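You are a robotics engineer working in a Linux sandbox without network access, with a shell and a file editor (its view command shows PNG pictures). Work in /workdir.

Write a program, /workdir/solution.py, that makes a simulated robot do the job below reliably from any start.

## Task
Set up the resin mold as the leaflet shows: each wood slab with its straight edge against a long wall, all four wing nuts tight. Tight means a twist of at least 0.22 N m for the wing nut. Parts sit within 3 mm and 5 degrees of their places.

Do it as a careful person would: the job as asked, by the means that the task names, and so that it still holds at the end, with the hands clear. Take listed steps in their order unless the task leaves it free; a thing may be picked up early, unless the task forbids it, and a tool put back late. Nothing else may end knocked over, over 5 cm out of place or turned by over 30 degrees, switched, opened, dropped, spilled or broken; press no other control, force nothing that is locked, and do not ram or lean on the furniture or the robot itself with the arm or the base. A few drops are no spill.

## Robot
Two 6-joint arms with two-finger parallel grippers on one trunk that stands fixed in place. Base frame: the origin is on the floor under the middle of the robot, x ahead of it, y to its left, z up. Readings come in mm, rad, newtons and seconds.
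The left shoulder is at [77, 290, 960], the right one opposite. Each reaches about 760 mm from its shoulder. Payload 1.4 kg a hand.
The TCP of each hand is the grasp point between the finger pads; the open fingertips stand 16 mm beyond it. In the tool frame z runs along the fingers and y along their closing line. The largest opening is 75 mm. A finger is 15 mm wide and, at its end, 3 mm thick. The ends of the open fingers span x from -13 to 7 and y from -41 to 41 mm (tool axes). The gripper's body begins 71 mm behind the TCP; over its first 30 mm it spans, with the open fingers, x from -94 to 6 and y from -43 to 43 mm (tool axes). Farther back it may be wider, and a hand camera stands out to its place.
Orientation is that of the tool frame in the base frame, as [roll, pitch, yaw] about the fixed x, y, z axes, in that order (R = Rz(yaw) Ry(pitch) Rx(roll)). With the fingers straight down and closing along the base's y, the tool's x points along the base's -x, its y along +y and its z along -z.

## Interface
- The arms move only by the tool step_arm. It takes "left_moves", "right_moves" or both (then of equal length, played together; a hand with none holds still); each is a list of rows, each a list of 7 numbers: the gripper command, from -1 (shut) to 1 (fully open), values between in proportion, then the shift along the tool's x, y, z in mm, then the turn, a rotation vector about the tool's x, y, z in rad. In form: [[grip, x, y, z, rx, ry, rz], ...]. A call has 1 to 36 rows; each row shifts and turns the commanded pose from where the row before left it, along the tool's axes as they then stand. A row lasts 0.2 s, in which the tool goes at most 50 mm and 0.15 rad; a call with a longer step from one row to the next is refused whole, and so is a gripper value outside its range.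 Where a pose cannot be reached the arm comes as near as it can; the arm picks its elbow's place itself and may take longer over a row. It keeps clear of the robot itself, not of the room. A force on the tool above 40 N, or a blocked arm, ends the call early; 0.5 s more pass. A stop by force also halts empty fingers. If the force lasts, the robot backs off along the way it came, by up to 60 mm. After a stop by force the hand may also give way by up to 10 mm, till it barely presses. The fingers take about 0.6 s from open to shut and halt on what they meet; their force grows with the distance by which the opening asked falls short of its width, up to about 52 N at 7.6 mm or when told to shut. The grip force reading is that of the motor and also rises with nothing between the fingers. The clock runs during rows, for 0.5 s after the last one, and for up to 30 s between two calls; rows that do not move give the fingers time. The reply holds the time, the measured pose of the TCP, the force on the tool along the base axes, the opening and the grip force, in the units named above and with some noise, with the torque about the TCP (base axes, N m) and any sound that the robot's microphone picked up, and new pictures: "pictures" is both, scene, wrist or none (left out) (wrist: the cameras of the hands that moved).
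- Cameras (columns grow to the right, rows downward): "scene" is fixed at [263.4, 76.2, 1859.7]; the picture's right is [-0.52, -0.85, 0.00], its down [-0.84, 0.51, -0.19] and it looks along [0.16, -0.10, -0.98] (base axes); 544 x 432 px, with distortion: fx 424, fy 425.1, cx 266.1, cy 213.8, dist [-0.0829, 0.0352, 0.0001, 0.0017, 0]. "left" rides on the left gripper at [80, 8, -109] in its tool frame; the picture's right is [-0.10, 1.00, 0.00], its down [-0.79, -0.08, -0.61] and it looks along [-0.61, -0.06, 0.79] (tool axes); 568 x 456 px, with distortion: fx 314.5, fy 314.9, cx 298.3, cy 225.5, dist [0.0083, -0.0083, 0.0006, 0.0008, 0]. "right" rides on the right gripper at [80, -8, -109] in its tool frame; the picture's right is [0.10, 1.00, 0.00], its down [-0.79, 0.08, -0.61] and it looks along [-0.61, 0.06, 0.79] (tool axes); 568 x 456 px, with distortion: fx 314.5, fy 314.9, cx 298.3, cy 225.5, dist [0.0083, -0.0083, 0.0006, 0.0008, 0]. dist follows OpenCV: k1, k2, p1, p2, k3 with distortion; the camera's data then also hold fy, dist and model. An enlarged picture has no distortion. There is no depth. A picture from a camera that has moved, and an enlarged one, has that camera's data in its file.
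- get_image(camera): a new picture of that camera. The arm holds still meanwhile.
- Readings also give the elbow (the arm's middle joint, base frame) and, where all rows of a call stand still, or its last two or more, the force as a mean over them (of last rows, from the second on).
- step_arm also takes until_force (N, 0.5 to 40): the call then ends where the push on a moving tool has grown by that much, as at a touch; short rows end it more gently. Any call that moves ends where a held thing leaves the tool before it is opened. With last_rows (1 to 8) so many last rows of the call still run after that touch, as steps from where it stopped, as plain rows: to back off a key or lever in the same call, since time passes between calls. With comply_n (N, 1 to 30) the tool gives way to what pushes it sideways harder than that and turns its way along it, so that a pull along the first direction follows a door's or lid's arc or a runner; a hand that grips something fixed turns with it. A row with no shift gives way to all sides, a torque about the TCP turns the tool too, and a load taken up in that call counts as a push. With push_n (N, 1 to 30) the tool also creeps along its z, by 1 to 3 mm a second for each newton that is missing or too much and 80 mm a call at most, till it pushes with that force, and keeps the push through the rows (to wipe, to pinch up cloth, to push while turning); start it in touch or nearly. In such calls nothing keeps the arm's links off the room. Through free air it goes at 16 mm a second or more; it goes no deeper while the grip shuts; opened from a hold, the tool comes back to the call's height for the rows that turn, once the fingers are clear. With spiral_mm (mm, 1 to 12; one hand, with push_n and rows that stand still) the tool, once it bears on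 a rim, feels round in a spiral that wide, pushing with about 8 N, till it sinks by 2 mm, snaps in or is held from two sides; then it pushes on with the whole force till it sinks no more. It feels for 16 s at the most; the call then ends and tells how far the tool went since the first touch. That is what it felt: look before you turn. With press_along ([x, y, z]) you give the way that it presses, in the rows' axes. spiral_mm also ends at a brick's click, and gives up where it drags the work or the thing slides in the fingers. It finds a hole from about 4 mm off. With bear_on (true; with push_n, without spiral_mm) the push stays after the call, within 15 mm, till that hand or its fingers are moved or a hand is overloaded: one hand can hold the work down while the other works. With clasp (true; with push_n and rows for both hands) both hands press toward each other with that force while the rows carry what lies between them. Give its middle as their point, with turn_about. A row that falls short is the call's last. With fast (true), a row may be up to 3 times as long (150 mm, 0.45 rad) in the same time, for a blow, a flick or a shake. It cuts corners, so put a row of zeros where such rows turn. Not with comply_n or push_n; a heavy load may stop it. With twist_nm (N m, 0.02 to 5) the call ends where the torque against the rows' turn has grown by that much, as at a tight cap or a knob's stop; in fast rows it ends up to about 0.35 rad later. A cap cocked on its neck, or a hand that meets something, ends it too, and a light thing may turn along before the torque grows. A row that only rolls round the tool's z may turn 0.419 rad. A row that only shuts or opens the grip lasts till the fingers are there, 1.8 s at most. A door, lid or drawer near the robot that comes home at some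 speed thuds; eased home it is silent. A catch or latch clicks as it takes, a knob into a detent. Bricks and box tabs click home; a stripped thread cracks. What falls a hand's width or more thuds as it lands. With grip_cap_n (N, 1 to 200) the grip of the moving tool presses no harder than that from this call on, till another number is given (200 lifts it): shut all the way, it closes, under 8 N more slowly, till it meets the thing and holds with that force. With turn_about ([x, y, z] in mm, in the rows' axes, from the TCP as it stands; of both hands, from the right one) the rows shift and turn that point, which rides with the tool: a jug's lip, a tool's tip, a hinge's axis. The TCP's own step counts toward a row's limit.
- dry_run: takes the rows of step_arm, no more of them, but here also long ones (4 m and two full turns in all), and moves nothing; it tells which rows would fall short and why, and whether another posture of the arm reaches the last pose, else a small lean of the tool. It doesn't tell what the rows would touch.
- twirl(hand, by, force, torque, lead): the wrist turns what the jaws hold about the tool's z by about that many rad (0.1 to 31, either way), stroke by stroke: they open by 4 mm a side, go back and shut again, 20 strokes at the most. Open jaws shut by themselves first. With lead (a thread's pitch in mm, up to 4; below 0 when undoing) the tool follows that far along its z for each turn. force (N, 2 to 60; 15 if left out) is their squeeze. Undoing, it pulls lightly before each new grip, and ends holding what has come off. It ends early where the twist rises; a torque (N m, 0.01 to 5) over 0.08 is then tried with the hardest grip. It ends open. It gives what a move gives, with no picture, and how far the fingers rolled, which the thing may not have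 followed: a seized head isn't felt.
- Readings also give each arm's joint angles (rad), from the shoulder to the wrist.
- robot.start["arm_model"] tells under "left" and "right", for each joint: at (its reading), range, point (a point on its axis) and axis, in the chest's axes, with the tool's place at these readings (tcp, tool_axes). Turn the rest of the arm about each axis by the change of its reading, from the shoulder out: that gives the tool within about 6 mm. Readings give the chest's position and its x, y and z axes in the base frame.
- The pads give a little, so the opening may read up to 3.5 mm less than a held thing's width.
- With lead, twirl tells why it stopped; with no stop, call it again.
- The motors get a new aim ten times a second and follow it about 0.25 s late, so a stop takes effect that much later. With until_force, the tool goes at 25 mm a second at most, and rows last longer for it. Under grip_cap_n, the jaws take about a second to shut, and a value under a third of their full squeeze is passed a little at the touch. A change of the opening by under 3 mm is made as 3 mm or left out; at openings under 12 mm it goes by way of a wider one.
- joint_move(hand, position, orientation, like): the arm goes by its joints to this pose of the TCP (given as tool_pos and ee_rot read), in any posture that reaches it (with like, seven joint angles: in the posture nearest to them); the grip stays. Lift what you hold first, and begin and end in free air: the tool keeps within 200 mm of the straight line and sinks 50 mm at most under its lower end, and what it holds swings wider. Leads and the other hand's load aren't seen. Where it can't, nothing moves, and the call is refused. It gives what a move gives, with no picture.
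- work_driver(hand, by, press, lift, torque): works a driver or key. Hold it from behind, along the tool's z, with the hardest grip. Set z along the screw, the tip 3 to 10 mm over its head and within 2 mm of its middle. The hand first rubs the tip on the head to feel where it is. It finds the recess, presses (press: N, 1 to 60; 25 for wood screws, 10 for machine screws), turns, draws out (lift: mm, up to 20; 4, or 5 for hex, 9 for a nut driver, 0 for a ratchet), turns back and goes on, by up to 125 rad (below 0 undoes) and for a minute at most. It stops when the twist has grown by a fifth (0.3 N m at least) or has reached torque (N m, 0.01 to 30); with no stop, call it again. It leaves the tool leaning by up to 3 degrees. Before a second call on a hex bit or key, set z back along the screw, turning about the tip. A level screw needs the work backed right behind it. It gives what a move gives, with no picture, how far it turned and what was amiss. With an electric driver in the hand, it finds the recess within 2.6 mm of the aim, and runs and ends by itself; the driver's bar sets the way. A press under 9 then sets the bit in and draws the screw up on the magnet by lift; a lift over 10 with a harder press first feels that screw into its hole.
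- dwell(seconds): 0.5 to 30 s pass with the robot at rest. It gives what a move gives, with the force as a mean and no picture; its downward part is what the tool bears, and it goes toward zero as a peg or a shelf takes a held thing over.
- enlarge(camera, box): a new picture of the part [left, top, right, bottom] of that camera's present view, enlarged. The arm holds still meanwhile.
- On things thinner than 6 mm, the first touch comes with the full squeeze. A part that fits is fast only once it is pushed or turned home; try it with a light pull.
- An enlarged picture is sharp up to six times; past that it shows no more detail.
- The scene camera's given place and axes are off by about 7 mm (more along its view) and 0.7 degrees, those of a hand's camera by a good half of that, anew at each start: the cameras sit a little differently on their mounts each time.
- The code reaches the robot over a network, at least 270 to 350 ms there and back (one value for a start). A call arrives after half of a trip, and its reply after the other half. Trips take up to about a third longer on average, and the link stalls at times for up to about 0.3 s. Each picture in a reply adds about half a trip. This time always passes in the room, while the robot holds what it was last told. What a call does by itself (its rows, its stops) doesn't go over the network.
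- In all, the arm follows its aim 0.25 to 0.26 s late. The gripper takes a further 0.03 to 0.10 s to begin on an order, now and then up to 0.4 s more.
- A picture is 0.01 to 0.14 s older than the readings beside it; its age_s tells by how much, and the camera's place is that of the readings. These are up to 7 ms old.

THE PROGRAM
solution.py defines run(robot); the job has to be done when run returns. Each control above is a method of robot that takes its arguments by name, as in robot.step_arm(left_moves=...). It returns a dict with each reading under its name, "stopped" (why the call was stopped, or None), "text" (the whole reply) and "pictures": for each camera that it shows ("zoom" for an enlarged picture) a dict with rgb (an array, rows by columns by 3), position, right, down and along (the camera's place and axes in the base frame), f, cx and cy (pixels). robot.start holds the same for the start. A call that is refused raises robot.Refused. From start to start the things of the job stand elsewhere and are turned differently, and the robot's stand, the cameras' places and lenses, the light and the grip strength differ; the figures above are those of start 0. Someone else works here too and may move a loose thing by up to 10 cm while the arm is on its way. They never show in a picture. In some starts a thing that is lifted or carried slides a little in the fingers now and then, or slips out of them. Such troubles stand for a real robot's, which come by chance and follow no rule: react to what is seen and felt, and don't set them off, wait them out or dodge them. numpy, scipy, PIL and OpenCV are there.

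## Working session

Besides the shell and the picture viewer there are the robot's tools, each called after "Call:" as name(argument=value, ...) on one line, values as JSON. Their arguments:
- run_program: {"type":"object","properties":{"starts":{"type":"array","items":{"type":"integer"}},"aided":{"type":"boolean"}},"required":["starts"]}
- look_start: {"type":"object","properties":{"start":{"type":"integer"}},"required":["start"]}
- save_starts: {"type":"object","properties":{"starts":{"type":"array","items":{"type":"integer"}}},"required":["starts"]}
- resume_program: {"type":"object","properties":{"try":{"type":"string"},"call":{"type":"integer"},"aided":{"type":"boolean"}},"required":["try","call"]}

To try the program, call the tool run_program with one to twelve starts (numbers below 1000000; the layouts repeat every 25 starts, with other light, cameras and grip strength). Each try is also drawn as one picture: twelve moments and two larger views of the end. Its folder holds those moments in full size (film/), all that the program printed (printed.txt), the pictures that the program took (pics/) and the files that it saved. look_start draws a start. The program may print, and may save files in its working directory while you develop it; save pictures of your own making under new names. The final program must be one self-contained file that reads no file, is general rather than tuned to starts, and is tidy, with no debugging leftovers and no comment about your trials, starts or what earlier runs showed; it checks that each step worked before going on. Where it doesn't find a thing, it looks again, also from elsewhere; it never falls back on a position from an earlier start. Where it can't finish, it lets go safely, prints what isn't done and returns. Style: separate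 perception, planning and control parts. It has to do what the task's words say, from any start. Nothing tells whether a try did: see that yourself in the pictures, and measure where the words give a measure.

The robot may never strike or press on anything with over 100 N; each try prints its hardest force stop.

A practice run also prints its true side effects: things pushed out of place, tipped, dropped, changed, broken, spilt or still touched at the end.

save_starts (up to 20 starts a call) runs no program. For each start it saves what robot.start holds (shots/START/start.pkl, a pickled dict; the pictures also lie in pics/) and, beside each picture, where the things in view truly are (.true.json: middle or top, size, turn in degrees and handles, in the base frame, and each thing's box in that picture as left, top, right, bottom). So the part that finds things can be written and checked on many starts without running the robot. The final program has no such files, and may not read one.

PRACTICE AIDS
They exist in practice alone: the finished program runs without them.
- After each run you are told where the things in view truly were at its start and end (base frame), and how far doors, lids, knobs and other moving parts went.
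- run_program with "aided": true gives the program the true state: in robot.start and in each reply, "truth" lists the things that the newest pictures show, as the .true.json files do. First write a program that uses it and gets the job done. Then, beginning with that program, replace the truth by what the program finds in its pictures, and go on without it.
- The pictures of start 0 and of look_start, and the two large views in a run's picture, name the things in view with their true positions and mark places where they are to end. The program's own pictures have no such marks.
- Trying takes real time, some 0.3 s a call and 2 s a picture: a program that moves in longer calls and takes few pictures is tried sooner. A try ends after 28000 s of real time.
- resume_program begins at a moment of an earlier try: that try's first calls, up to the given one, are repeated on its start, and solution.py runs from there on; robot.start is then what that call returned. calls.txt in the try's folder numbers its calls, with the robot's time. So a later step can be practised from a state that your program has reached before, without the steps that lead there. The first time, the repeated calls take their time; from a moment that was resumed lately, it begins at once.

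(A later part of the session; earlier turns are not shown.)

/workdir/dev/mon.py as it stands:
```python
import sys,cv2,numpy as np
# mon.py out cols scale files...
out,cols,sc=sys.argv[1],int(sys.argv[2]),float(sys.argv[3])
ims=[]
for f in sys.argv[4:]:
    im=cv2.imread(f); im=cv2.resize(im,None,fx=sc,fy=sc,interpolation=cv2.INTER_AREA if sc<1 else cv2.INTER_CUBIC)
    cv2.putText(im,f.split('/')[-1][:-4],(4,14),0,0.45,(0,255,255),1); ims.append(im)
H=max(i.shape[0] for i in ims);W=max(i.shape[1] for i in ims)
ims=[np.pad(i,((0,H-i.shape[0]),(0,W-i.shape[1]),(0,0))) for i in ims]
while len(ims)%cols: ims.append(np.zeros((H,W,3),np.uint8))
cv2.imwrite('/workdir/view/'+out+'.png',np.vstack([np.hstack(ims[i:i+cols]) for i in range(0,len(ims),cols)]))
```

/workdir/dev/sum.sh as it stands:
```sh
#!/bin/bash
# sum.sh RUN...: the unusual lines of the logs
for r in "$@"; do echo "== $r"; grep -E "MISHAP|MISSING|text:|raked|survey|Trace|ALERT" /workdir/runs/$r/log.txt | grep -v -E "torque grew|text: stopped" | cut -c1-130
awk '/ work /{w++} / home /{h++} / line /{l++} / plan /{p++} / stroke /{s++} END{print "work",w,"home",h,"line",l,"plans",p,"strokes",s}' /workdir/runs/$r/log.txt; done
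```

Call:
run_program(starts=[260,261,262,263,264,265,266,267,268,269,270,271], aided=false)

```text
start 260: the program ran to its end; ended at 1631 s after 556 calls; force stops 0; side effects: none; picture: runs/068_start260/film.png
truly, at the start (base frame, mm): long mold wall middle [607.0, 182.0, 753.0], turned 4.0 degrees; short mold wall middle [413.0, 159.0, 753.0], turned -32.0 degrees; walnut slab middle [535.0, -201.0, 749.0], turned -2.0 degrees; clamp bar middle [488.0, 310.0, 749.0], turned -89.0 degrees; long mold wall middle [617.0, 244.0, 753.0], turned 4.0 degrees; short mold wall middle [388.0, -37.0, 753.0], turned -12.0 degrees; maple slab middle [514.0, -285.0, 749.0], turned -172.0 degrees; clamp bar middle [633.0, 399.0, 749.0], turned 12.0 degrees; wing nut middle [419.0, -360.0, 750.0], turned 110.0 degrees; wing nut middle [511.0, -370.0, 750.0], turned 45.0 degrees; wing nut middle [460.0, -391.0, 750.0], turned -84.0 degrees; wing nut middle [688.0, -369.0, 750.0], turned 64.0 degrees; mold base middle [570.0, 0.0, 772.0], turned -90.0 degrees
truly, at the end (base frame, mm): long mold wall middle [646.0, -2.0, 768.0], turned 86.0 degrees; short mold wall middle [555.0, -112.0, 768.0], turned -94.0 degrees; walnut slab middle [518.0, 6.0, 764.0], turned -94.0 degrees; clamp bar middle [568.0, 65.0, 782.0], turned -94.0 degrees; long mold wall middle [483.0, 9.0, 768.0], turned -94.0 degrees; short mold wall middle [572.0, 119.0, 768.0], turned 86.0 degrees; maple slab middle [611.0, 0.0, 764.0], turned 86.0 degrees; clamp bar middle [560.0, -56.0, 782.0], turned -94.0 degrees; wing nut middle [649.0, 58.0, 801.0], turned -106.0 degrees; wing nut middle [488.0, 70.0, 801.0], turned 63.0 degrees; wing nut middle [479.0, -50.0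, 801.0], turned -144.0 degrees; wing nut middle [641.0, -61.0, 801.0], turned 59.0 degrees

start 261: the program ran to its end; ended at 1528 s after 517 calls; force stops 0; side effects: none; picture: runs/068_start261/film.png
truly, at the start (base frame, mm): long mold wall middle [559.0, 241.0, 753.0], turned -10.0 degrees; short mold wall middle [425.0, 108.0, 753.0], turned 4.0 degrees; walnut slab middle [550.0, -138.0, 749.0], turned -3.0 degrees; clamp bar middle [454.0, 372.0, 749.0], turned -92.0 degrees; long mold wall middle [514.0, 309.0, 753.0], turned -1.0 degrees; short mold wall middle [407.0, -58.0, 753.0], turned -172.0 degrees; maple slab middle [578.0, -241.0, 749.0], turned 8.0 degrees; clamp bar middle [627.0, 439.0, 749.0], turned 163.0 degrees; wing nut middle [425.0, -253.0, 750.0], turned -31.0 degrees; wing nut middle [523.0, -315.0, 750.0], turned 175.0 degrees; wing nut middle [593.0, -317.0, 750.0], turned 158.0 degrees; wing nut middle [759.0, -297.0, 750.0], turned -77.0 degrees
truly, at the end (base frame, mm): long mold wall middle [655.0, 44.0, 768.0], turned 88.0 degrees; short mold wall middle [579.0, 163.0, 768.0], turned 88.0 degrees; walnut slab middle [527.0, 48.0, 764.0], turned -92.0 degrees; clamp bar middle [576.0, 109.0, 782.0], turned -93.0 degrees; long mold wall middle [492.0, 51.0, 768.0], turned -92.0 degrees; short mold wall middle [567.0, -68.0, 768.0], turned 88.0 degrees; maple slab middle [620.0, 44.0, 764.0], turned 87.0 degrees; clamp bar middle [570.0, -12.0, 782.0], turned 87.0 degrees; wing nut middle [495.0, 112.0, 801.0], turned -113.0 degrees; wing nut middle [490.0, -8.0, 801.0], turned -143.0 degrees; wing nut middle [657.0, 105.0, 801.0], turned -122.0 degrees; wing nut middle [652.0, -15.0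, 801.0], turned -137.0 degrees

start 262: the program ran to its end; ended at 1417 s after 468 calls; force stops 0; side effects: none; picture: runs/068_start262/film.png
truly, at the start (base frame, mm): long mold wall middle [560.0, 338.0, 753.0], turned -2.0 degrees; short mold wall middle [378.0, 234.0, 753.0], turned -154.0 degrees; walnut slab middle [554.0, -55.0, 749.0], turned -5.0 degrees; clamp bar middle [574.0, 505.0, 749.0], turned 87.0 degrees; long mold wall middle [531.0, 404.0, 753.0], turned -172.0 degrees; short mold wall middle [385.0, 47.0, 753.0], turned 6.0 degrees; maple slab middle [500.0, -156.0, 749.0], turned 3.0 degrees; clamp bar middle [554.0, 592.0, 749.0], turned 108.0 degrees; wing nut middle [412.0, -330.0, 750.0], turned -178.0 degrees; wing nut middle [473.0, -235.0, 750.0], turned -64.0 degrees; wing nut middle [672.0, -317.0, 750.0], turned 65.0 degrees; wing nut middle [776.0, -189.0, 750.0], turned -18.0 degrees; mold base middle [570.0, 150.0, 772.0], turned -90.0 degrees
truly, at the end (base frame, mm): long mold wall middle [485.0, 153.0, 768.0], turned -93.0 degrees; short mold wall middle [570.0, 265.0, 768.0], turned -92.0 degrees; walnut slab middle [520.0, 151.0, 764.0], turned -93.0 degrees; clamp bar middle [568.0, 210.0, 782.0], turned 87.0 degrees; long mold wall middle [648.0, 145.0, 768.0], turned 88.0 degrees; short mold wall middle [560.0, 33.0, 768.0], turned -93.0 degrees; maple slab middle [613.0, 147.0, 764.0], turned 87.0 degrees; clamp bar middle [563.0, 90.0, 782.0], turned 87.0 degrees; wing nut middle [483.0, 93.0, 801.0], turned -141.0 degrees; wing nut middle [488.0, 213.0, 801.0], turned -115.0 degrees; wing nut middle [650.0, 206.0, 801.0], turned -120.0 degrees; wing nut middle [645.0, 86.0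, 801.0], turned 43.0 degrees

start 263: the program ran to its end; ended at 1399 s after 470 calls; force stops 0; side effects: none; picture: runs/068_start263/film.png
truly, at the start (base frame, mm): long mold wall middle [498.0, 396.0, 753.0], turned -5.0 degrees; short mold wall middle [372.0, 280.0, 753.0], turned 7.0 degrees; walnut slab middle [527.0, -14.0, 749.0], turned -1.0 degrees; clamp bar middle [407.0, 540.0, 749.0], turned 91.0 degrees; long mold wall middle [533.0, 471.0, 753.0], turned 3.0 degrees; short mold wall middle [382.0, 54.0, 753.0], turned 4.0 degrees; maple slab middle [544.0, -100.0, 749.0], turned 4.0 degrees; clamp bar middle [468.0, 600.0, 749.0], turned 79.0 degrees; wing nut middle [358.0, -194.0, 750.0], turned 20.0 degrees; wing nut middle [508.0, -201.0, 750.0], turned 116.0 degrees; wing nut middle [494.0, -291.0, 750.0], turned -34.0 degrees; wing nut middle [570.0, -256.0, 750.0], turned -116.0 degrees; mold base middle [520.0, 200.0, 772.0], turned -90.0 degrees
truly, at the end (base frame, mm): long mold wall middle [423.0, 207.0, 768.0], turned -94.0 degrees; short mold wall middle [511.0, 317.0, 768.0], turned -94.0 degrees; walnut slab middle [458.0, 205.0, 764.0], turned -94.0 degrees; clamp bar middle [507.0, 261.0, 782.0], turned 86.0 degrees; long mold wall middle [585.0, 196.0, 768.0], turned 86.0 degrees; short mold wall middle [496.0, 85.0, 768.0], turned 86.0 degrees; maple slab middle [550.0, 196.0, 764.0], turned 86.0 degrees; clamp bar middle [500.0, 141.0, 782.0], turned 86.0 degrees; wing nut middle [419.0, 147.0, 801.0], turned -164.0 degrees; wing nut middle [427.0, 266.0, 801.0], turned -134.0 degrees; wing nut middle [589.0, 256.0, 801.0], turned 46.0 degrees; wing nut middle [581.0, 136.0, 801.0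], turned 30.0 degrees

start 264: the program ran to its end; ended at 1569 s after 530 calls; force stops 0; side effects: none; picture: runs/068_start264/film.png
truly, at the start (base frame, mm): long mold wall middle [550.0, 189.0, 753.0], turned -4.0 degrees; short mold wall middle [358.0, 82.0, 753.0], turned -175.0 degrees; walnut slab middle [537.0, -209.0, 749.0], turned -4.0 degrees; clamp bar middle [596.0, 336.0, 749.0], turned -89.0 degrees; long mold wall middle [562.0, 255.0, 753.0], turned -172.0 degrees; short mold wall middle [402.0, -79.0, 753.0], turned 153.0 degrees; maple slab middle [524.0, -295.0, 749.0], turned 3.0 degrees; clamp bar middle [556.0, 407.0, 749.0], turned 98.0 degrees; wing nut middle [451.0, -400.0, 750.0], turned 132.0 degrees; wing nut middle [524.0, -378.0, 750.0], turned -15.0 degrees; wing nut middle [616.0, -407.0, 750.0], turned -79.0 degrees; wing nut middle [767.0, -304.0, 750.0], turned 125.0 degrees; mold base middle [570.0, 0.0, 772.0], turned -90.0 degrees
truly, at the end (base frame, mm): long mold wall middle [487.0, 2.0, 768.0], turned -93.0 degrees; short mold wall middle [573.0, 114.0, 768.0], turned -93.0 degrees; walnut slab middle [522.0, -1.0, 764.0], turned -93.0 degrees; clamp bar middle [571.0, 59.0, 782.0], turned -93.0 degrees; long mold wall middle [649.0, -6.0, 768.0], turned 87.0 degrees; short mold wall middle [561.0, -118.0, 768.0], turned 87.0 degrees; maple slab middle [615.0, -3.0, 764.0], turned 87.0 degrees; clamp bar middle [565.0, -62.0, 782.0], turned 87.0 degrees; wing nut middle [490.0, 63.0, 801.0], turned -121.0 degrees; wing nut middle [484.0, -57.0, 801.0], turned 35.0 degrees; wing nut middle [652.0, 55.0, 801.0], turned 58.0 degrees; wing nut middle [646.0, -65.0, 801.0], turned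 39.0 degrees

start 265: the program ran to its end; ended at 1473 s after 515 calls; force stops 0; side effects: none; picture: runs/068_start265/film.png
truly, at the start (base frame, mm): long mold wall middle [555.0, 245.0, 753.0], turned -1.0 degrees; short mold wall middle [379.0, 129.0, 753.0], turned 151.0 degrees; walnut slab middle [562.0, -168.0, 749.0], turned -2.0 degrees; clamp bar middle [526.0, 381.0, 749.0], turned 83.0 degrees; long mold wall middle [550.0, 308.0, 753.0], turned 0.0 degrees; short mold wall middle [371.0, -89.0, 753.0], turned -164.0 degrees; maple slab middle [552.0, -251.0, 749.0], turned 1.0 degrees; clamp bar middle [665.0, 495.0, 749.0], turned -102.0 degrees; wing nut middle [381.0, -412.0, 750.0], turned -91.0 degrees; wing nut middle [404.0, -331.0, 750.0], turned -75.0 degrees; wing nut middle [545.0, -333.0, 750.0], turned 171.0 degrees; wing nut middle [565.0, -439.0, 750.0], turned -55.0 degrees; mold base middle [570.0, 50.0, 772.0], turned -90.0 degrees
truly, at the end (base frame, mm): long mold wall middle [480.0, 57.0, 768.0], turned -93.0 degrees; short mold wall middle [568.0, 168.0, 768.0], turned 87.0 degrees; walnut slab middle [515.0, 53.0, 764.0], turned -93.0 degrees; clamp bar middle [564.0, 114.0, 782.0], turned 87.0 degrees; long mold wall middle [642.0, 48.0, 768.0], turned 87.0 degrees; short mold wall middle [554.0, -63.0, 768.0], turned 87.0 degrees; maple slab middle [608.0, 49.0, 764.0], turned 87.0 degrees; clamp bar middle [558.0, -8.0, 782.0], turned -93.0 degrees; wing nut middle [477.0, -3.0, 801.0], turned -143.0 degrees; wing nut middle [483.0, 117.0, 801.0], turned -116.0 degrees; wing nut middle [645.0, 109.0, 801.0], turned -113.0 degrees; wing nut middle [639.0, -11.0, 801.0], turned 51.0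 degrees

start 266: the program ran to its end; ended at 1658 s after 558 calls; force stops 0; side effects: none; picture: runs/068_start266/film.png
truly, at the start (base frame, mm): long mold wall middle [554.0, 198.0, 753.0], turned -2.0 degrees; short mold wall middle [374.0, 88.0, 753.0], turned 10.0 degrees; walnut slab middle [536.0, -198.0, 749.0], turned 3.0 degrees; clamp bar middle [556.0, 315.0, 749.0], turned -90.0 degrees; long mold wall middle [526.0, 264.0, 753.0], turned 0.0 degrees; short mold wall middle [400.0, -128.0, 753.0], turned -3.0 degrees; maple slab middle [478.0, -305.0, 749.0], turned -15.0 degrees; clamp bar middle [672.0, 430.0, 749.0], turned -148.0 degrees; wing nut middle [417.0, -479.0, 750.0], turned -152.0 degrees; wing nut middle [521.0, -431.0, 750.0], turned -105.0 degrees; wing nut middle [687.0, -356.0, 750.0], turned 21.0 degrees; wing nut middle [751.0, -314.0, 750.0], turned -135.0 degrees; mold base middle [570.0, 0.0, 772.0], turned -90.0 degrees
truly, at the end (base frame, mm): long mold wall middle [647.0, -4.0, 768.0], turned 86.0 degrees; short mold wall middle [573.0, 118.0, 768.0], turned 86.0 degrees; walnut slab middle [520.0, 4.0, 764.0], turned -94.0 degrees; clamp bar middle [570.0, 63.0, 782.0], turned -94.0 degrees; long mold wall middle [484.0, 7.0, 768.0], turned -94.0 degrees; short mold wall middle [557.0, -114.0, 768.0], turned -94.0 degrees; maple slab middle [612.0, 0.0, 764.0], turned 86.0 degrees; clamp bar middle [561.0, -59.0, 782.0], turned -94.0 degrees; wing nut middle [480.0, -52.0, 801.0], turned -143.0 degrees; wing nut middle [489.0, 68.0, 801.0], turned -117.0 degrees; wing nut middle [650.0, 56.0, 801.0], turned 58.0 degrees; wing nut middle [642.0, -63.0, 801.0], turned 43.0 degrees

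start 267: the program ran to its end; ended at 1520 s after 517 calls; force stops 0; side effects: none; picture: runs/068_start267/film.png
truly, at the start (base frame, mm): long mold wall middle [517.0, 206.0, 753.0], turned 4.0 degrees; short mold wall middle [434.0, 28.0, 753.0], turned 5.0 degrees; walnut slab middle [537.0, -195.0, 749.0], turned -1.0 degrees; clamp bar middle [590.0, 336.0, 749.0], turned 105.0 degrees; long mold wall middle [556.0, 256.0, 753.0], turned 1.0 degrees; short mold wall middle [378.0, -89.0, 753.0], turned -10.0 degrees; maple slab middle [493.0, -288.0, 749.0], turned 1.0 degrees; clamp bar middle [466.0, 421.0, 749.0], turned 78.0 degrees; wing nut middle [409.0, -364.0, 750.0], turned -116.0 degrees; wing nut middle [474.0, -394.0, 750.0], turned -178.0 degrees; wing nut middle [596.0, -395.0, 750.0], turned 87.0 degrees; wing nut middle [723.0, -316.0, 750.0], turned 139.0 degrees; mold base middle [570.0, 0.0, 772.0], turned -90.0 degrees
truly, at the end (base frame, mm): long mold wall middle [641.0, 10.0, 768.0], turned 88.0 degrees; short mold wall middle [563.0, 128.0, 768.0], turned 88.0 degrees; walnut slab middle [513.0, 12.0, 764.0], turned -92.0 degrees; clamp bar middle [558.0, -48.0, 782.0], turned 88.0 degrees; long mold wall middle [478.0, 14.0, 768.0], turned -92.0 degrees; short mold wall middle [555.0, -104.0, 768.0], turned -92.0 degrees; maple slab middle [606.0, 11.0, 764.0], turned 88.0 degrees; clamp bar middle [561.0, 73.0, 782.0], turned 88.0 degrees; wing nut middle [480.0, 75.0, 801.0], turned 142.0 degrees; wing nut middle [476.0, -45.0, 801.0], turned -143.0 degrees; wing nut middle [642.0, 70.0, 801.0], turned 59.0 degrees; wing nut middle [638.0, -50.0, 801.0], turned 99.0 degrees

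start 268: the program ran to its end; ended at 1643 s after 552 calls; force stops 0; side effects: none; picture: runs/068_start268/film.png
truly, at the start (base frame, mm): long mold wall middle [515.0, 264.0, 753.0], turned 16.0 degrees; short mold wall middle [403.0, 126.0, 753.0], turned 7.0 degrees; walnut slab middle [559.0, -138.0, 749.0], turned -4.0 degrees; clamp bar middle [504.0, 527.0, 749.0], turned 71.0 degrees; long mold wall middle [534.0, 345.0, 753.0], turned 1.0 degrees; short mold wall middle [399.0, -57.0, 753.0], turned -1.0 degrees; maple slab middle [553.0, -231.0, 749.0], turned 5.0 degrees; clamp bar middle [605.0, 411.0, 749.0], turned -97.0 degrees; wing nut middle [407.0, -313.0, 750.0], turned -80.0 degrees; wing nut middle [492.0, -424.0, 750.0], turned 150.0 degrees; wing nut middle [557.0, -401.0, 750.0], turned -148.0 degrees; wing nut middle [566.0, -335.0, 750.0], turned -63.0 degrees; mold base middle [570.0, 50.0, 772.0], turned -90.0 degrees
truly, at the end (base frame, mm): long mold wall middle [479.0, 57.0, 768.0], turned -93.0 degrees; short mold wall middle [567.0, 168.0, 768.0], turned 87.0 degrees; walnut slab middle [514.0, 53.0, 764.0], turned -93.0 degrees; clamp bar middle [564.0, 113.0, 782.0], turned 87.0 degrees; long mold wall middle [642.0, 48.0, 768.0], turned -93.0 degrees; short mold wall middle [553.0, -64.0, 768.0], turned -93.0 degrees; maple slab middle [607.0, 48.0, 764.0], turned 87.0 degrees; clamp bar middle [557.0, -8.0, 782.0], turned -93.0 degrees; wing nut middle [483.0, 117.0, 801.0], turned -115.0 degrees; wing nut middle [476.0, -3.0, 801.0], turned -141.0 degrees; wing nut middle [644.0, 108.0, 801.0], turned 61.0 degrees; wing nut middle [638.0, -12.0, 801.0], turned 42.0 degrees

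start 269: the program ran to its end; ended at 1457 s after 510 calls; force stops 0; side effects: none; picture: runs/068_start269/film.png
truly, at the start (base frame, mm): long mold wall middle [524.0, 210.0, 753.0], turned -2.0 degrees; short mold wall middle [362.0, 83.0, 753.0], turned 3.0 degrees; walnut slab middle [471.0, -211.0, 749.0], turned 0.0 degrees; clamp bar middle [515.0, 324.0, 749.0], turned -93.0 degrees; long mold wall middle [555.0, 266.0, 753.0], turned 3.0 degrees; short mold wall middle [392.0, -96.0, 753.0], turned 5.0 degrees; maple slab middle [596.0, -311.0, 749.0], turned -2.0 degrees; clamp bar middle [691.0, 445.0, 749.0], turned -36.0 degrees; wing nut middle [502.0, -479.0, 750.0], turned -162.0 degrees; wing nut middle [563.0, -396.0, 750.0], turned 35.0 degrees; wing nut middle [712.0, -373.0, 750.0], turned 12.0 degrees; wing nut middle [642.0, -403.0, 750.0], turned -150.0 degrees; mold base middle [570.0, 0.0, 772.0], turned -90.0 degrees
truly, at the end (base frame, mm): long mold wall middle [475.0, -6.0, 768.0], turned -87.0 degrees; short mold wall middle [550.0, 114.0, 768.0], turned 93.0 degrees; walnut slab middle [511.0, -6.0, 764.0], turned -87.0 degrees; clamp bar middle [553.0, 59.0, 782.0], turned -87.0 degrees; long mold wall middle [638.0, 2.0, 768.0], turned 93.0 degrees; short mold wall middle [562.0, -118.0, 768.0], turned -87.0 degrees; maple slab middle [603.0, 0.0, 764.0], turned 93.0 degrees; clamp bar middle [559.0, -63.0, 782.0], turned -87.0 degrees; wing nut middle [473.0, 54.0, 801.0], turned -104.0 degrees; wing nut middle [479.0, -66.0, 801.0], turned 29.0 degrees; wing nut middle [641.0, -57.0, 801.0], turned 52.0 degrees; wing nut middle [634.0, 62.0, 801.0], turned -113.0 degrees

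start 270: the program ran to its end; ended at 1939 s after 712 calls; force stops 0; side effects: none; picture: runs/068_start270/film.png
truly, at the start (base frame, mm): long mold wall middle [495.0, 245.0, 753.0], turned -5.0 degrees; short mold wall middle [394.0, 125.0, 753.0], turned -15.0 degrees; walnut slab middle [534.0, -153.0, 749.0], turned -2.0 degrees; clamp bar middle [617.0, 468.0, 749.0], turned -90.0 degrees; long mold wall middle [575.0, 340.0, 753.0], turned -10.0 degrees; short mold wall middle [390.0, -40.0, 753.0], turned 7.0 degrees; maple slab middle [583.0, -229.0, 749.0], turned 1.0 degrees; clamp bar middle [561.0, 420.0, 749.0], turned -90.0 degrees; wing nut middle [504.0, -319.0, 750.0], turned -5.0 degrees; wing nut middle [511.0, -440.0, 750.0], turned -33.0 degrees; wing nut middle [676.0, -317.0, 750.0], turned 137.0 degrees; wing nut middle [526.0, -380.0, 750.0], turned 117.0 degrees; mold base middle [570.0, 50.0, 772.0], turned -90.0 degrees
truly, at the end (base frame, mm): long mold wall middle [483.0, 55.0, 768.0], turned -94.0 degrees; short mold wall middle [572.0, 165.0, 768.0], turned -94.0 degrees; walnut slab middle [518.0, 51.0, 764.0], turned -94.0 degrees; clamp bar middle [560.0, -10.0, 782.0], turned -94.0 degrees; long mold wall middle [645.0, 44.0, 768.0], turned 86.0 degrees; short mold wall middle [556.0, -66.0, 768.0], turned -94.0 degrees; maple slab middle [611.0, 46.0, 764.0], turned 86.0 degrees; clamp bar middle [567.0, 111.0, 782.0], turned -94.0 degrees; wing nut middle [487.0, 115.0, 801.0], turned 58.0 degrees; wing nut middle [641.0, -15.0, 801.0], turned 46.0 degrees; wing nut middle [649.0, 105.0, 801.0], turned 57.0 degrees; wing nut middle [479.0, -5.0, 801.0], turned 34.0 degrees

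start 271: the program ran to its end; ended at 1295 s after 441 calls; force stops 0; side effects: none; picture: runs/068_start271/film.png
truly, at the start (base frame, mm): long mold wall middle [441.0, 405.0, 753.0], turned -2.0 degrees; short mold wall middle [274.0, 337.0, 753.0], turned -1.0 degrees; walnut slab middle [383.0, -36.0, 749.0], turned 9.0 degrees; clamp bar middle [368.0, 497.0, 749.0], turned -87.0 degrees; long mold wall middle [455.0, 447.0, 753.0], turned 0.0 degrees; short mold wall middle [311.0, 99.0, 753.0], turned -158.0 degrees; maple slab middle [392.0, -127.0, 749.0], turned -5.0 degrees; clamp bar middle [453.0, 633.0, 749.0], turned 59.0 degrees; wing nut middle [314.0, -275.0, 750.0], turned 5.0 degrees; wing nut middle [373.0, -260.0, 750.0], turned -111.0 degrees; wing nut middle [561.0, -84.0, 750.0], turned -103.0 degrees; mold base middle [470.0, 200.0, 772.0], turned -90.0 degrees; mold leaflet middle [714.0, 222.0, 873.0], turned -90.0 degrees
truly, at the end (base frame, mm): long mold wall middle [374.0, 204.0, 768.0], turned -93.0 degrees; short mold wall middle [449.0, 83.0, 768.0], turned -93.0 degrees; walnut slab middle [410.0, 200.0, 764.0], turned -93.0 degrees; clamp bar middle [460.0, 258.0, 782.0], turned -93.0 degrees; long mold wall middle [538.0, 195.0, 768.0], turned 87.0 degrees; short mold wall middle [462.0, 316.0, 768.0], turned 87.0 degrees; maple slab middle [503.0, 195.0, 764.0], turned 87.0 degrees; clamp bar middle [454.0, 139.0, 782.0], turned -93.0 degrees; wing nut middle [372.0, 143.0, 801.0], turned 21.0 degrees; wing nut middle [378.0, 263.0, 801.0], turned -133.0 degrees; wing nut middle [540.0, 255.0, 801.0], turned 50.0 degrees; wing nut middle [534.0, 135.0, 801.0], turned -149.0 degrees
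```

```bash
cd /workdir && cp dev/final_065.py solution.py; dev/sum.sh $(cd runs; ls -d 068_*) | grep -v "survey lost \[\]" | cut -c1-200
```

```text
== 068_start260
  7 survey lost ['short wall']
219   raked [-126.4  -26.6    0. ] 1.0
317 MISHAP the wing nut is not where it was
474 MISHAP the left arm was stopped: stopped in row 5 (left hand): the held thing left the tool; the commanded pose is now the mea
475   ALERT dropped wing nut [432.9 -41.6 771.5]
483 survey lost ['wing nut']
487 survey lost ['wing nut']
work 18 home 8 line 26 plans 23 strokes 54
== 068_start261
458 MISHAP the fingers did not get back round the nut
work 12 home 8 line 28 plans 20 strokes 53
== 068_start262
  8 survey lost ['short wall']
 74 MISHAP the long wall is not where it was
work 19 home 8 line 16 plans 19 strokes 52
== 068_start263
195 MISHAP the wing nut is not where it was
work 16 home 8 line 25 plans 20 strokes 52
== 068_start264
179   MISSING ['clamp bar']
179 MISHAP the clamp bar is not where it was
419 MISHAP the fingers did not get down
work 15 home 8 line 24 plans 22 strokes 52
== 068_start265
work 14 home 9 line 27 plans 20 strokes 52
== 068_start266
146 MISHAP the short wall did not go in
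252   raked [-107.4  -70.4    0. ] 1.0
412 MISHAP the wing nut is not where it was
work 26 home 8 line 40 plans 22 strokes 52
== 068_start267
  7 survey lost ['short wall']
work 18 home 8 line 26 plans 21 strokes 52
== 068_start268
  8 survey lost ['walnut slab', 'wing nut']
 26 MISHAP the left arm was stopped: stopped in row 6 (left hand): the held thing left the tool; the commanded pose is now the mea
 27   ALERT dropped long wall [530.3 317.  842.1]
 57 MISHAP the right arm was stopped: stopped in row 6 (right hand): the held thing left the tool; the commanded pose is now the m
 58   ALERT dropped short wall [ 405.7 -115.   794.3]
247 MISHAP the clamp bar is not where it was
work 17 home 8 line 25 plans 24 strokes 52
== 068_start269
208 MISHAP the clamp bar lies beyond the reach of this grasp
213 MISHAP the left arm did not get where it was sent
217 MISHAP the clamp bar is not where it was
220 MISHAP the left arm did not get where it was sent
224 MISHAP the clamp bar is not where it was
work 19 home 8 line 26 plans 21 strokes 52
== 068_start270
131 MISHAP the short wall did not go in
165 MISHAP the short wall did not go in
199 MISHAP the short wall did not go in
232 MISHAP the short wall did not go in
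506 MISHAP the right arm was stopped: stopped in row 13 (right hand): the held thing left the tool; the commanded pose is now the 
507   ALERT dropped wing nut [ 485.2 -108.1  780.9]
521 MISHAP the wing nut is not where it was
531 MISHAP the right arm was stopped: stopped in row 7 (right hand): the held thing left the tool; the commanded pose is now the m
532   ALERT dropped wing nut [ 650.5 -217.3  794.5]
work 23 home 34 line 50 plans 28 strokes 52
== 068_start271
work 22 home 8 line 33 plans 17 strokes 52
```

View /workdir/runs/068_start268/film.png

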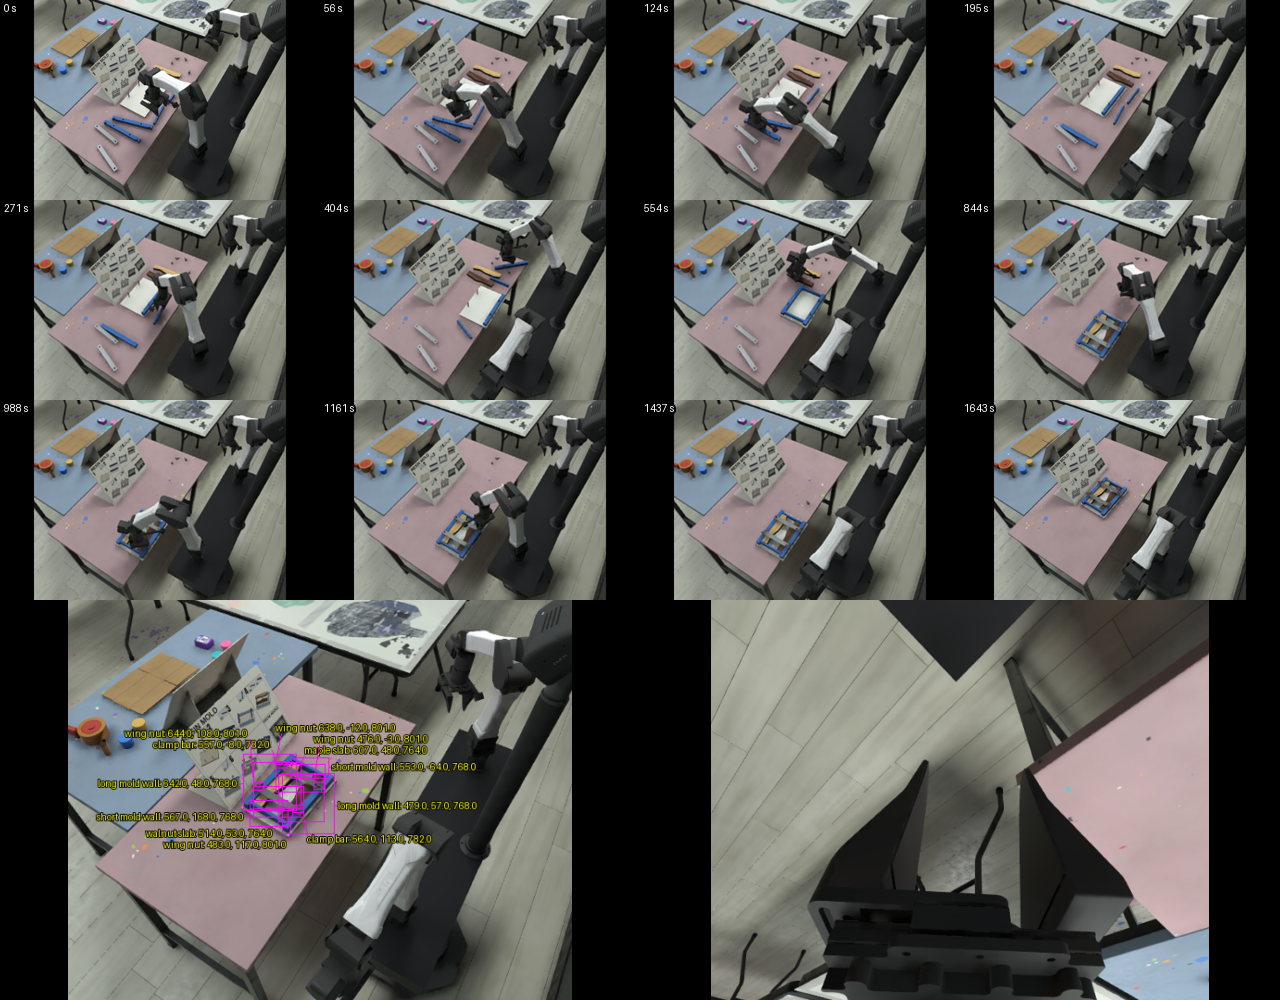

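```bash
cd /workdir && awk '$1>=95 && $1<=265' runs/068_start270/log.txt | grep -v "try " | cut -c1-150
```

```text
 95    look l 498 0.97 
 96    look l 498 0.95 
 96   line [ 0.5  0.5 -0.9  0.3 -0.1 -0.1]
 97   work [  3.7  -0.4 -12.6   0.6  -0.6   0.3]
 98   home [ 2.2  0.2  0.9  0.2 -0.6 -0.5]
101    look l 550 0.84 mol 137 0.69
101   mounted long wall [ 0.1  0.1  0.   0.  -0.  -0.2] 186.7 0.8 0.0
107 survey lost []
107 checkpoint 03
107 STEP 3 a short wall
107 plan short wall left True 0.0 [426.7 235. ] [423.2 168. ]
108    look l 445 0.95 
109   over [ 0.7 -1.   1.3 -0.1 -0.2 -0.1]
110   lower [ 1.  -0.7  0.8 -0.  -0.  -0.1]
111   shut 11.2 12.0 [0. 0. 0.]
112    look l 378 0.99 
112   held [-1.9 -0.9  0.2  2.  -4.9 -0.9]
113    look l 405 0.95 
114    look l 398 0.94 
114   line [-0.   0.5 -1.3 -0.4  0.1 -0. ]
115   work [ 1.   1.7 -6.7  0.4  0.1  0.3]
116   home [ 1.7 -0.8 12.3 -0.3 -0.4 -0.1]
117   home [ 1.1 -0.4  9.4 -0.1 -0.2 -0.1]
118   home [ 1.8  0.7  8.7 -0.1 -0.2  0.2]
121    look l 395 0.86 lon 85 0.50
122    look l 401 0.86 lon 88 0.60
122   line [-3.  -0.  -3.8  0.   1.7 -0. ]
123    look l 397 0.90 
123   line [-2.1  0.4 -0.6 -0.   1.  -0.4]
124    look l 395 0.91 
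124   line [-0.7 -0.  -0.4 -0.1  1.  -0.2]
125    look l 400 0.90 
125   line [-0.3 -0.1 -0.2  0.   1.   0.1]
126   work [-1.2  1.9 -7.   0.2  0.3  0. ]
127   home [-1.2  1.  13.1 -0.3  0.3 -0.1]
128   home [-1.1  0.5  6.9 -0.   0.3 -0.4]
129   home [-1.   0.6  6.6  0.1  0.3 -0.5]
131 MISHAP the short wall did not go in
135    look l 458 0.96 
138   down [ 1.2 -0.   3.5 -0.  -0.4  0.1]
141    look l 532 0.99 
141 plan short wall left True 0.0 [424.2 236.3] [423.  167.7]
142    look l 520 0.98 
143   over [ 0.4 -1.1  0.6  0.1  0.1 -0.1]
144   lower [ 1.2  0.3 -1.3 -0.1  0.1  0.2]
145   shut 11.2 12.0 [0. 0. 0.]
146    look l 460 0.99 
146   held [-1.3 -0.9  2.9  2.1 -4.5 -1. ]
147    look l 413 0.88 lon 84 0.59
148    look l 400 0.88 lon 86 0.61
148   line [-0.1 -0.3  1.2 -0.5  0.1 -0.2]
149   work [ 0.3  2.2 -6.6  0.4  0.2  0.3]
150   home [ 1.  -0.4 11.6 -0.3 -0.2 -0.4]
151   home [ 0.8 -0.3  9.2 -0.1 -0.2 -0.3]
152   home [ 1.4  1.6  7.7 -0.1 -0.3  0.1]
155    look l 399 0.88 
156    look l 404 0.94 
156   line [ 2.1  0.2  0.9 -0.1  1.7  0. ]
157    look l 413 0.93 
157   line [ 0.1 -0.3 -1.4  0.1  1.3  0.1]
158    look l 421 0.91 cla 9 0.67
158   line [ 0.3  0.7 -1.  -0.   1.1 -0. ]
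159    look l 442 0.93 
159   line [-0.5  1.   0.1 -0.1  1.  -0.1]
160   work [-2.1  2.6 -6.2  0.7  0.4  0.1]
161   home [-2.5  0.5 13.6 -0.2  0.2 -0.6]
162   home [-1.6  1.7  7.5  0.1  0.2 -0.3]
163   home [-1.6  1.8  7.   0.4  0.2 -0.1]
165 MISHAP the short wall did not go in
169    look l 472 0.93 
172   down [ 4.4 -0.2  4.4 -0.  -1.   0. ]
175    look l 529 0.99 
175 plan short wall left True 0.0 [425.3 236.3] [423.6 167.2]
176    look l 509 0.98 
177   over [ 0.8 -0.4 -1.3 -0.1  0.3 -0. ]
178   lower [ 1.2 -0.6  0.4 -0.  -0.5  0. ]
179   shut 11.2 12.0 [0. 0. 0.]
180    look l 456 1.00 
180   held [-0.7 -0.9  1.6  2.  -4.8 -0.8]
181    look l 392 0.96 
182    look l 396 0.93 
182   line [-0.4  0.1 -0.8 -0.2  0.6 -0.1]
183   work [-0.8  2.2 -8.   0.3  0.5 -0.1]
184   home [ 0.   0.4 11.4 -0.1 -0.  -0.1]
185   home [ 0.3  0.5  8.4 -0.1  0.1 -0.4]
186   home [ 0.7  1.5  8.  -0.1  0.1 -0. ]
189    look l 394 0.91 lon 83 0.70
190    look l 395 0.94 
190   line [-0.4  0.2 -0.4 -0.2  1.8 -0.1]
191    look l 399 0.95 
191   line [ 1.5  0.7 -0.4  0.   1.3 -0.1]
192    look l 417 0.94 
192   line [-0.1  0.3 -0.1 -0.1  1.   0.1]
193    look l 424 0.96 
193   line [-1.  -0.6 -0.9 -0.   0.9 -0.1]
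194   work [-1.4  3.3 -5.9  0.7  0.3  0. ]
195   home [-2.2  0.9 13.2 -0.   0.2 -0.8]
196   home [-1.9  1.6  7.2  0.2  0.1 -0.7]
197   home [-1.7  1.7  6.6  0.3  0.1 -0.6]
199 MISHAP the short wall did not go in
203    look l 462 0.99 
205   down [-5.1  0.8 -3.3  0.3  0.7 -0.3]
208    look l 563 0.99 
208 plan short wall left True 0.0 [417.4 238. ] [423.7 167.1]
209    look l 537 0.97 
210   over [ 1.3 -0.6  0.1 -0.2 -0.2 -0.1]
211   lower [-0.5 -0.7  0.2 -0.1 -0.  -0.1]
212   shut 11.2 12.0 [0. 0. 0.]
213    look l 482 1.00 
213   held [ 0.1 -0.9  2.2  2.  -4.4 -0.5]
214    look l 392 0.95 
215    look l 391 0.92 
215   line [ 0.7 -0.6  0.4 -0.3  0.3 -0.2]
216   work [ 0.2  1.8 -7.1  0.3  0.2  0.2]
217   home [ 1.1 -0.4 12.7 -0.2 -0.1 -0.1]
218   home [ 0.1 -0.   9.7  0.   0.1 -0.2]
219   home [ 0.5  0.6  8.8 -0.  -0.1  0. ]
222    look l 396 0.93 
223    look l 396 0.94 
223   line [-0.  -0.3  0.7 -0.3  1.7 -0.2]
224    look l 402 0.94 
224   line [-0.2  0.2 -0.9 -0.2  0.9 -0.2]
225    look l 404 0.95 
225   line [ 0.6 -0.3 -1.1  0.   1.1  0.2]
226    look l 423 0.96 
226   line [-0.8 -0.7  0.2 -0.1  1.  -0. ]
227   work [-1.3  1.4 -5.7  0.2 -0.4 -0.1]
228   home [-0.9 -0.4 12.2 -0.4 -0.  -0.4]
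229   home [-0.4  0.3  7.4 -0.1  0.  -0.6]
230   home [-0.2  0.6  5.8  0.1 -0.2 -0.2]
232 MISHAP the short wall did not go in
236    look l 476 0.99 
238   down [-3.5  0.2 -3.  -0.   0.3  0. ]
241    look l 553 0.97 
241 plan short wall left True 0.0 [418.6 237.3] [423.9 166.8]
242    look l 526 0.98 
243   over [ 0.7  0.  -0.3 -0.  -0.1  0. ]
244   lower [-0.5  0.1 -0.8 -0.  -0.1  0. ]
245   shut 11.2 12.0 [0. 0. 0.]
246    look l 470 1.00 
246   held [ 0.1 -1.   3.1  2.1 -4.5 -0.8]
247    look l 398 0.99 
248    look l 382 0.98 
248   line [ 3.1 -0.8 -0.9 -0.3 -0.  -0.2]
249    look l 399 0.92 
249   line [-2.8  0.4 -3.   0.   0.8  0.1]
250    look l 383 0.96 
250   line [ 1.1  0.  -2.  -0.   0.2  0.1]
251   work [ -2.4   1.4 -10.    0.5   0.6   0.4]
252   home [ 0.8  0.3  5.8 -0.2 -0.1  0.5]
253   home [ 0.3 -0.4  3.7  0.1 -0.3 -0.1]
254   home [ 0.9 -0.2  1.1 -0.2 -0.3 -0. ]
257    look l 435 0.94 
257   mounted short wall [-0.   0.4 -0.  -0.  -0.   0.1] 151.2 1.0 0
257 checkpoint 04
257 STEP 4 a short wall
257 plan short wall right True 0.0 [ 400.6 -191.1] [424.2 -64.4]
259    look r 592 0.98 
260   over [-0.3  0.3  0.7 -0.1 -0.1 -0.2]
261   lower [ 1.  -0.4  1.3 -0.2  0.1 -0.1]
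262   shut 11.2 12.0 [0. 0. 0.]
263    look r 514 0.98 
263   held [-1.6 -0.  -1.1 -0.   0.1  0.1]
264    look r 723 0.96 
265    look r 725 0.96 
265   line [ 1.   1.6  1.2  0.1 -0.4  0.3]
```

```bash
cd /workdir && awk '$1>=105 && $1<=180' runs/068_start266/log.txt | grep -v "try " | cut -c1-150; awk '$1>=200 && $1<=232' runs/068_start269/log.txt | grep -v "try " | cut -c1-150
```

```text
105   shut 11.0 12.0 [  0.   0. 180.]
106    look l 478 0.97 
106   held [-0.2 -0.3 -0.4  0.5 -0.6 -0.1]
107    look l 545 0.99 
108    look l 515 0.98 
108   line [-0.2  0.9  1.5  0.2 -0.4 -0.1]
109   work [  0.4  -2.2 -11.9  -0.6  -0.2   0.3]
110   home [ 1.2 -0.4 -0.  -0.4 -0.2 -0.2]
113    look l 590 0.96 
113   mounted short wall [-0.  -0.6 -0.   0.   0.  -0.2] 175.6 1.0 0
113 checkpoint 04
113 STEP 4 a short wall
113 plan short wall right True 0.0 [ 427.5 -365.2] [ 428.  -112.9]
115    look r 584 0.91 
116   over [ 0.3  1.5  1.1  0.2  0.1 -0.2]
117   lower [ 0.  -1.8  0.2  0.  -0.3 -0.1]
118   shut 11.0 12.0 [0. 0. 0.]
119    look r 529 0.98 
119   held [ 0.3  0.1 -0.3 -0.3 -0.3 -0.2]
120    look r 687 0.94 
121    look r 600 0.97 
121   line [-6.4 -0.4  1.5 -0.5 -3.4 -0. ]
122    look r 614 0.96 
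122   line [ 1.4 -0.3  2.1 -0.2 -0.8  0.3]
123    look r 606 0.97 
123   line [-0.2 -1.9 -0.2 -0.1  0.   0. ]
124    look r 603 0.96 
124   line [-0.5 -0.7 -0.   0.1  0.  -0.2]
125   work [ 0.6 -0.4  1.7 -0.1 -0.4  0.1]
126   work [ 0.   0.5  1.1  0.1 -0.4  0. ]
127   work [-0.7  0.1 -1.3 -0.1 -0.6  0.2]
128   work [-0.7  0.5 -1.7  0.2 -0.9 -0.2]
129   work [-2.4  0.6 -2.2  0.3 -1.   0. ]
130   work [-3.   0.6 -1.9  0.4 -1.   0. ]
131   work [-3.6  1.2 -1.7  0.5 -0.8  0. ]
134    look r 631 0.97 
135    look r 608 0.96 
135   line [-0.2  0.7  0.2  0.1 -1.4  0.1]
136    look r 626 0.95 
136   line [-0.3 -0.3 -1.3  0.1 -0.8 -0. ]
137    look r 644 0.95 
137   line [ 0.2  0.1 -0.5  0.2 -0.3 -0.1]
138   work [ 1.1  1.6  0.4  0.2 -0.3  0.1]
139   work [ 0.2  1.5  0.1  0.2 -0.4  0.1]
140   work [ 0.3  1.2 -0.5  0.5 -0.9  0.2]
141   work [-0.6  0.5 -1.3  0.5 -1.1  0. ]
142   work [-1.2  0.4 -1.8  0.9 -1.5 -0.1]
143   work [-2.7 -0.  -2.   0.5 -1.4  0. ]
144   work [-3.2 -0.7 -1.9  0.8 -1.3 -0. ]
146 MISHAP the short wall did not go in
150    look r 622 0.97 
152   down [ 1.4  1.1 -1.3  0.1 -0.5 -0. ]
155    look r 718 0.95 
155 plan short wall right True 0.0 [ 429.4 -165.3] [ 428.5 -112.5]
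156    look r 698 0.91 
157   over [ 0.2 -0.1 -0.8 -0.1  0.6 -0.1]
158   lower [ 1.4  0.3  0.3  0.  -0.3 -0. ]
159   shut 11.0 12.0 [0. 0. 0.]
160    look r 630 0.93 
160   held [-1.2  0.2  0.4 -0.4 -0.5  0.2]
161    look r 677 0.93 
162    look r 646 0.95 
162   line [18.4  0.5 -4.7  0.5  1.1  0.2]
163    look r 718 0.95 
163   line [ 2.9  0.8 -1.   0.1 -1.5  0. ]
164    look r 734 0.96 
164   line [ 0.4  1.9  1.6  0.1 -0.4  0.1]
165    look r 730 0.95 
165   line [ 0.6  0.1  0.5 -0.1  0.1  0. ]
166   work [-1.2  0.8 -9.  -0.2  0.1  0.1]
167   home [-0.2  0.2 -4.7  0.1 -0.   0.1]
170    look r 733 0.94 
170   mounted short wall [ 0.  -0.3 -0.   0.  -0.   0.1] 137.9 1.0 0
170 checkpoint 05
170 STEP 5 the walnut slab
170 plan walnut slab right False 4.6 [ 541.6 -194.1] [ 494. -465.]
171    look r 451 0.97 
173   over [ 0.3  0.7  0.9  0.1 -0.2 -0.1]
174   lower [ 0.2 -0.3 -0.2 -0.  -0.  -0.2]
175   shut 47.5 47.6 [  0. -20.   0.]
176    look r 478 0.96 
176   held [-0.  -0.   0.1 -0.1  0.2  0.2]
177    look r 487 0.93 
179   down [ 0.9 -0.6 -0.8  0.1 -0.3  0.3]
200    look l 942 0.95 
200   line [ 0.8  0.8 -1.4  0.1  0.3 -0.3]
201   work [ 0.4 -0.7 -9.1 -0.3 -0.3  0.2]
202   home [ 0.3 -0.   0.3  0.  -0.1  0. ]
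205    look l 957 0.95 
205   mounted clamp bar [-0.1 -0.2  0.   0.   0.  -0. ] 189.5 1.0 0
205 checkpoint 10
205 STEP 10 a clamp bar
205 plan clamp bar left False 11.6 [701.6 435.3] [578. 435.]
206    look l 194 0.31 cla 194 0.31
208    look l 173 0.95 
208 MISHAP the clamp bar lies beyond the reach of this grasp
212    look l 285 0.94 win 42 0.63
213 MISHAP the left arm did not get where it was sent
217    look l 286 0.62 cla 245 0.59
217 MISHAP the clamp bar is not where it was
220 MISHAP the left arm did not get where it was sent
223 plan clamp bar left False 11.9 [689.5 451.7] [578. 460.]
224    look l 123 1.00 
224 MISHAP the clamp bar is not where it was
227 plan clamp bar left False 13.3 [707.3 435.7] [578. 435.]
228    look l 163 0.97 
231   over [ 0.7  0.2 -4.   0.1 -0.   0.1]
232   lower [ 2.8  0.6  4.2  0.1 -0.4  0.2]
```

```bash
cd /workdir && R=runs/068_start270; python dev/mon.py o270 2 0.75 $R/ov/108.jpg $R/ov/112.jpg $R/ov/114.jpg $R/ov/125.jpg; grep -h "held" runs/068_*/log.txt runs/047_*/log.txt | awk '{gsub(/[\[\]]/," "); if ($6^2>1 || $7^2>4) print}' | head -60
```

```text
474    text: stopped in row 5 (left hand): the held thing left the tool; the commanded pose is now the measured one
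 54   held  -1.6 -0.7  2.8  1.2 -2.  -0.3 
112   held  -2.6 -0.6  0.6  1.1 -3.  -0.5 
 26    text: stopped in row 6 (left hand): the held thing left the tool; the commanded pose is now the measured one
 57    text: stopped in row 6 (right hand): the held thing left the tool; the commanded pose is now the measured one
 40   held   0.8 -0.9  1.4  1.9 -4.4 -0.7 
112   held  -1.9 -0.9  0.2  2.  -4.9 -0.9 
146   held  -1.3 -0.9  2.9  2.1 -4.5 -1.  
180   held  -0.7 -0.9  1.6  2.  -4.8 -0.8 
213   held   0.1 -0.9  2.2  2.  -4.4 -0.5 
246   held   0.1 -1.   3.1  2.1 -4.5 -0.8 
506    text: stopped in row 13 (right hand): the held thing left the tool; the commanded pose is now the measured one
531    text: stopped in row 7 (right hand): the held thing left the tool; the commanded pose is now the measured one
618   held  -2.5 -0.2 -1.1  0.2 -2.2 -0.4 
 48   held  -1.6 -0.3  3.1  1.3 -0.5 -0.3 
 49    text: stopped in row 7 (left hand): the held thing left the tool; the commanded pose is now the measured one
105   held  -0.5 -0.5  1.2  1.1 -2.7  0.  
138   held  -32.7  -0.2  -7.8  -0.5  16.6  -0.4 
112    text: stopped in row 5 (right hand): the held thing left the tool; the commanded pose is now the measured one
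128    text: stopped in row 7 (right hand): the held thing left the tool; the commanded pose is now the measured one
231    text: stopped in row 10 (right hand): the held thing left the tool; the commanded pose is now the measured one
 77   held  -0.8 -0.7  1.   1.1 -2.  -0.3 
 91   held  -0.6 -0.6  0.9  1.1 -2.9 -0.5 
129   held   1.5 -0.7  2.   1.4 -1.8 -0.1 
 37   held  -0.8 -0.3  0.8  1.1 -2.6 -0.5 
```

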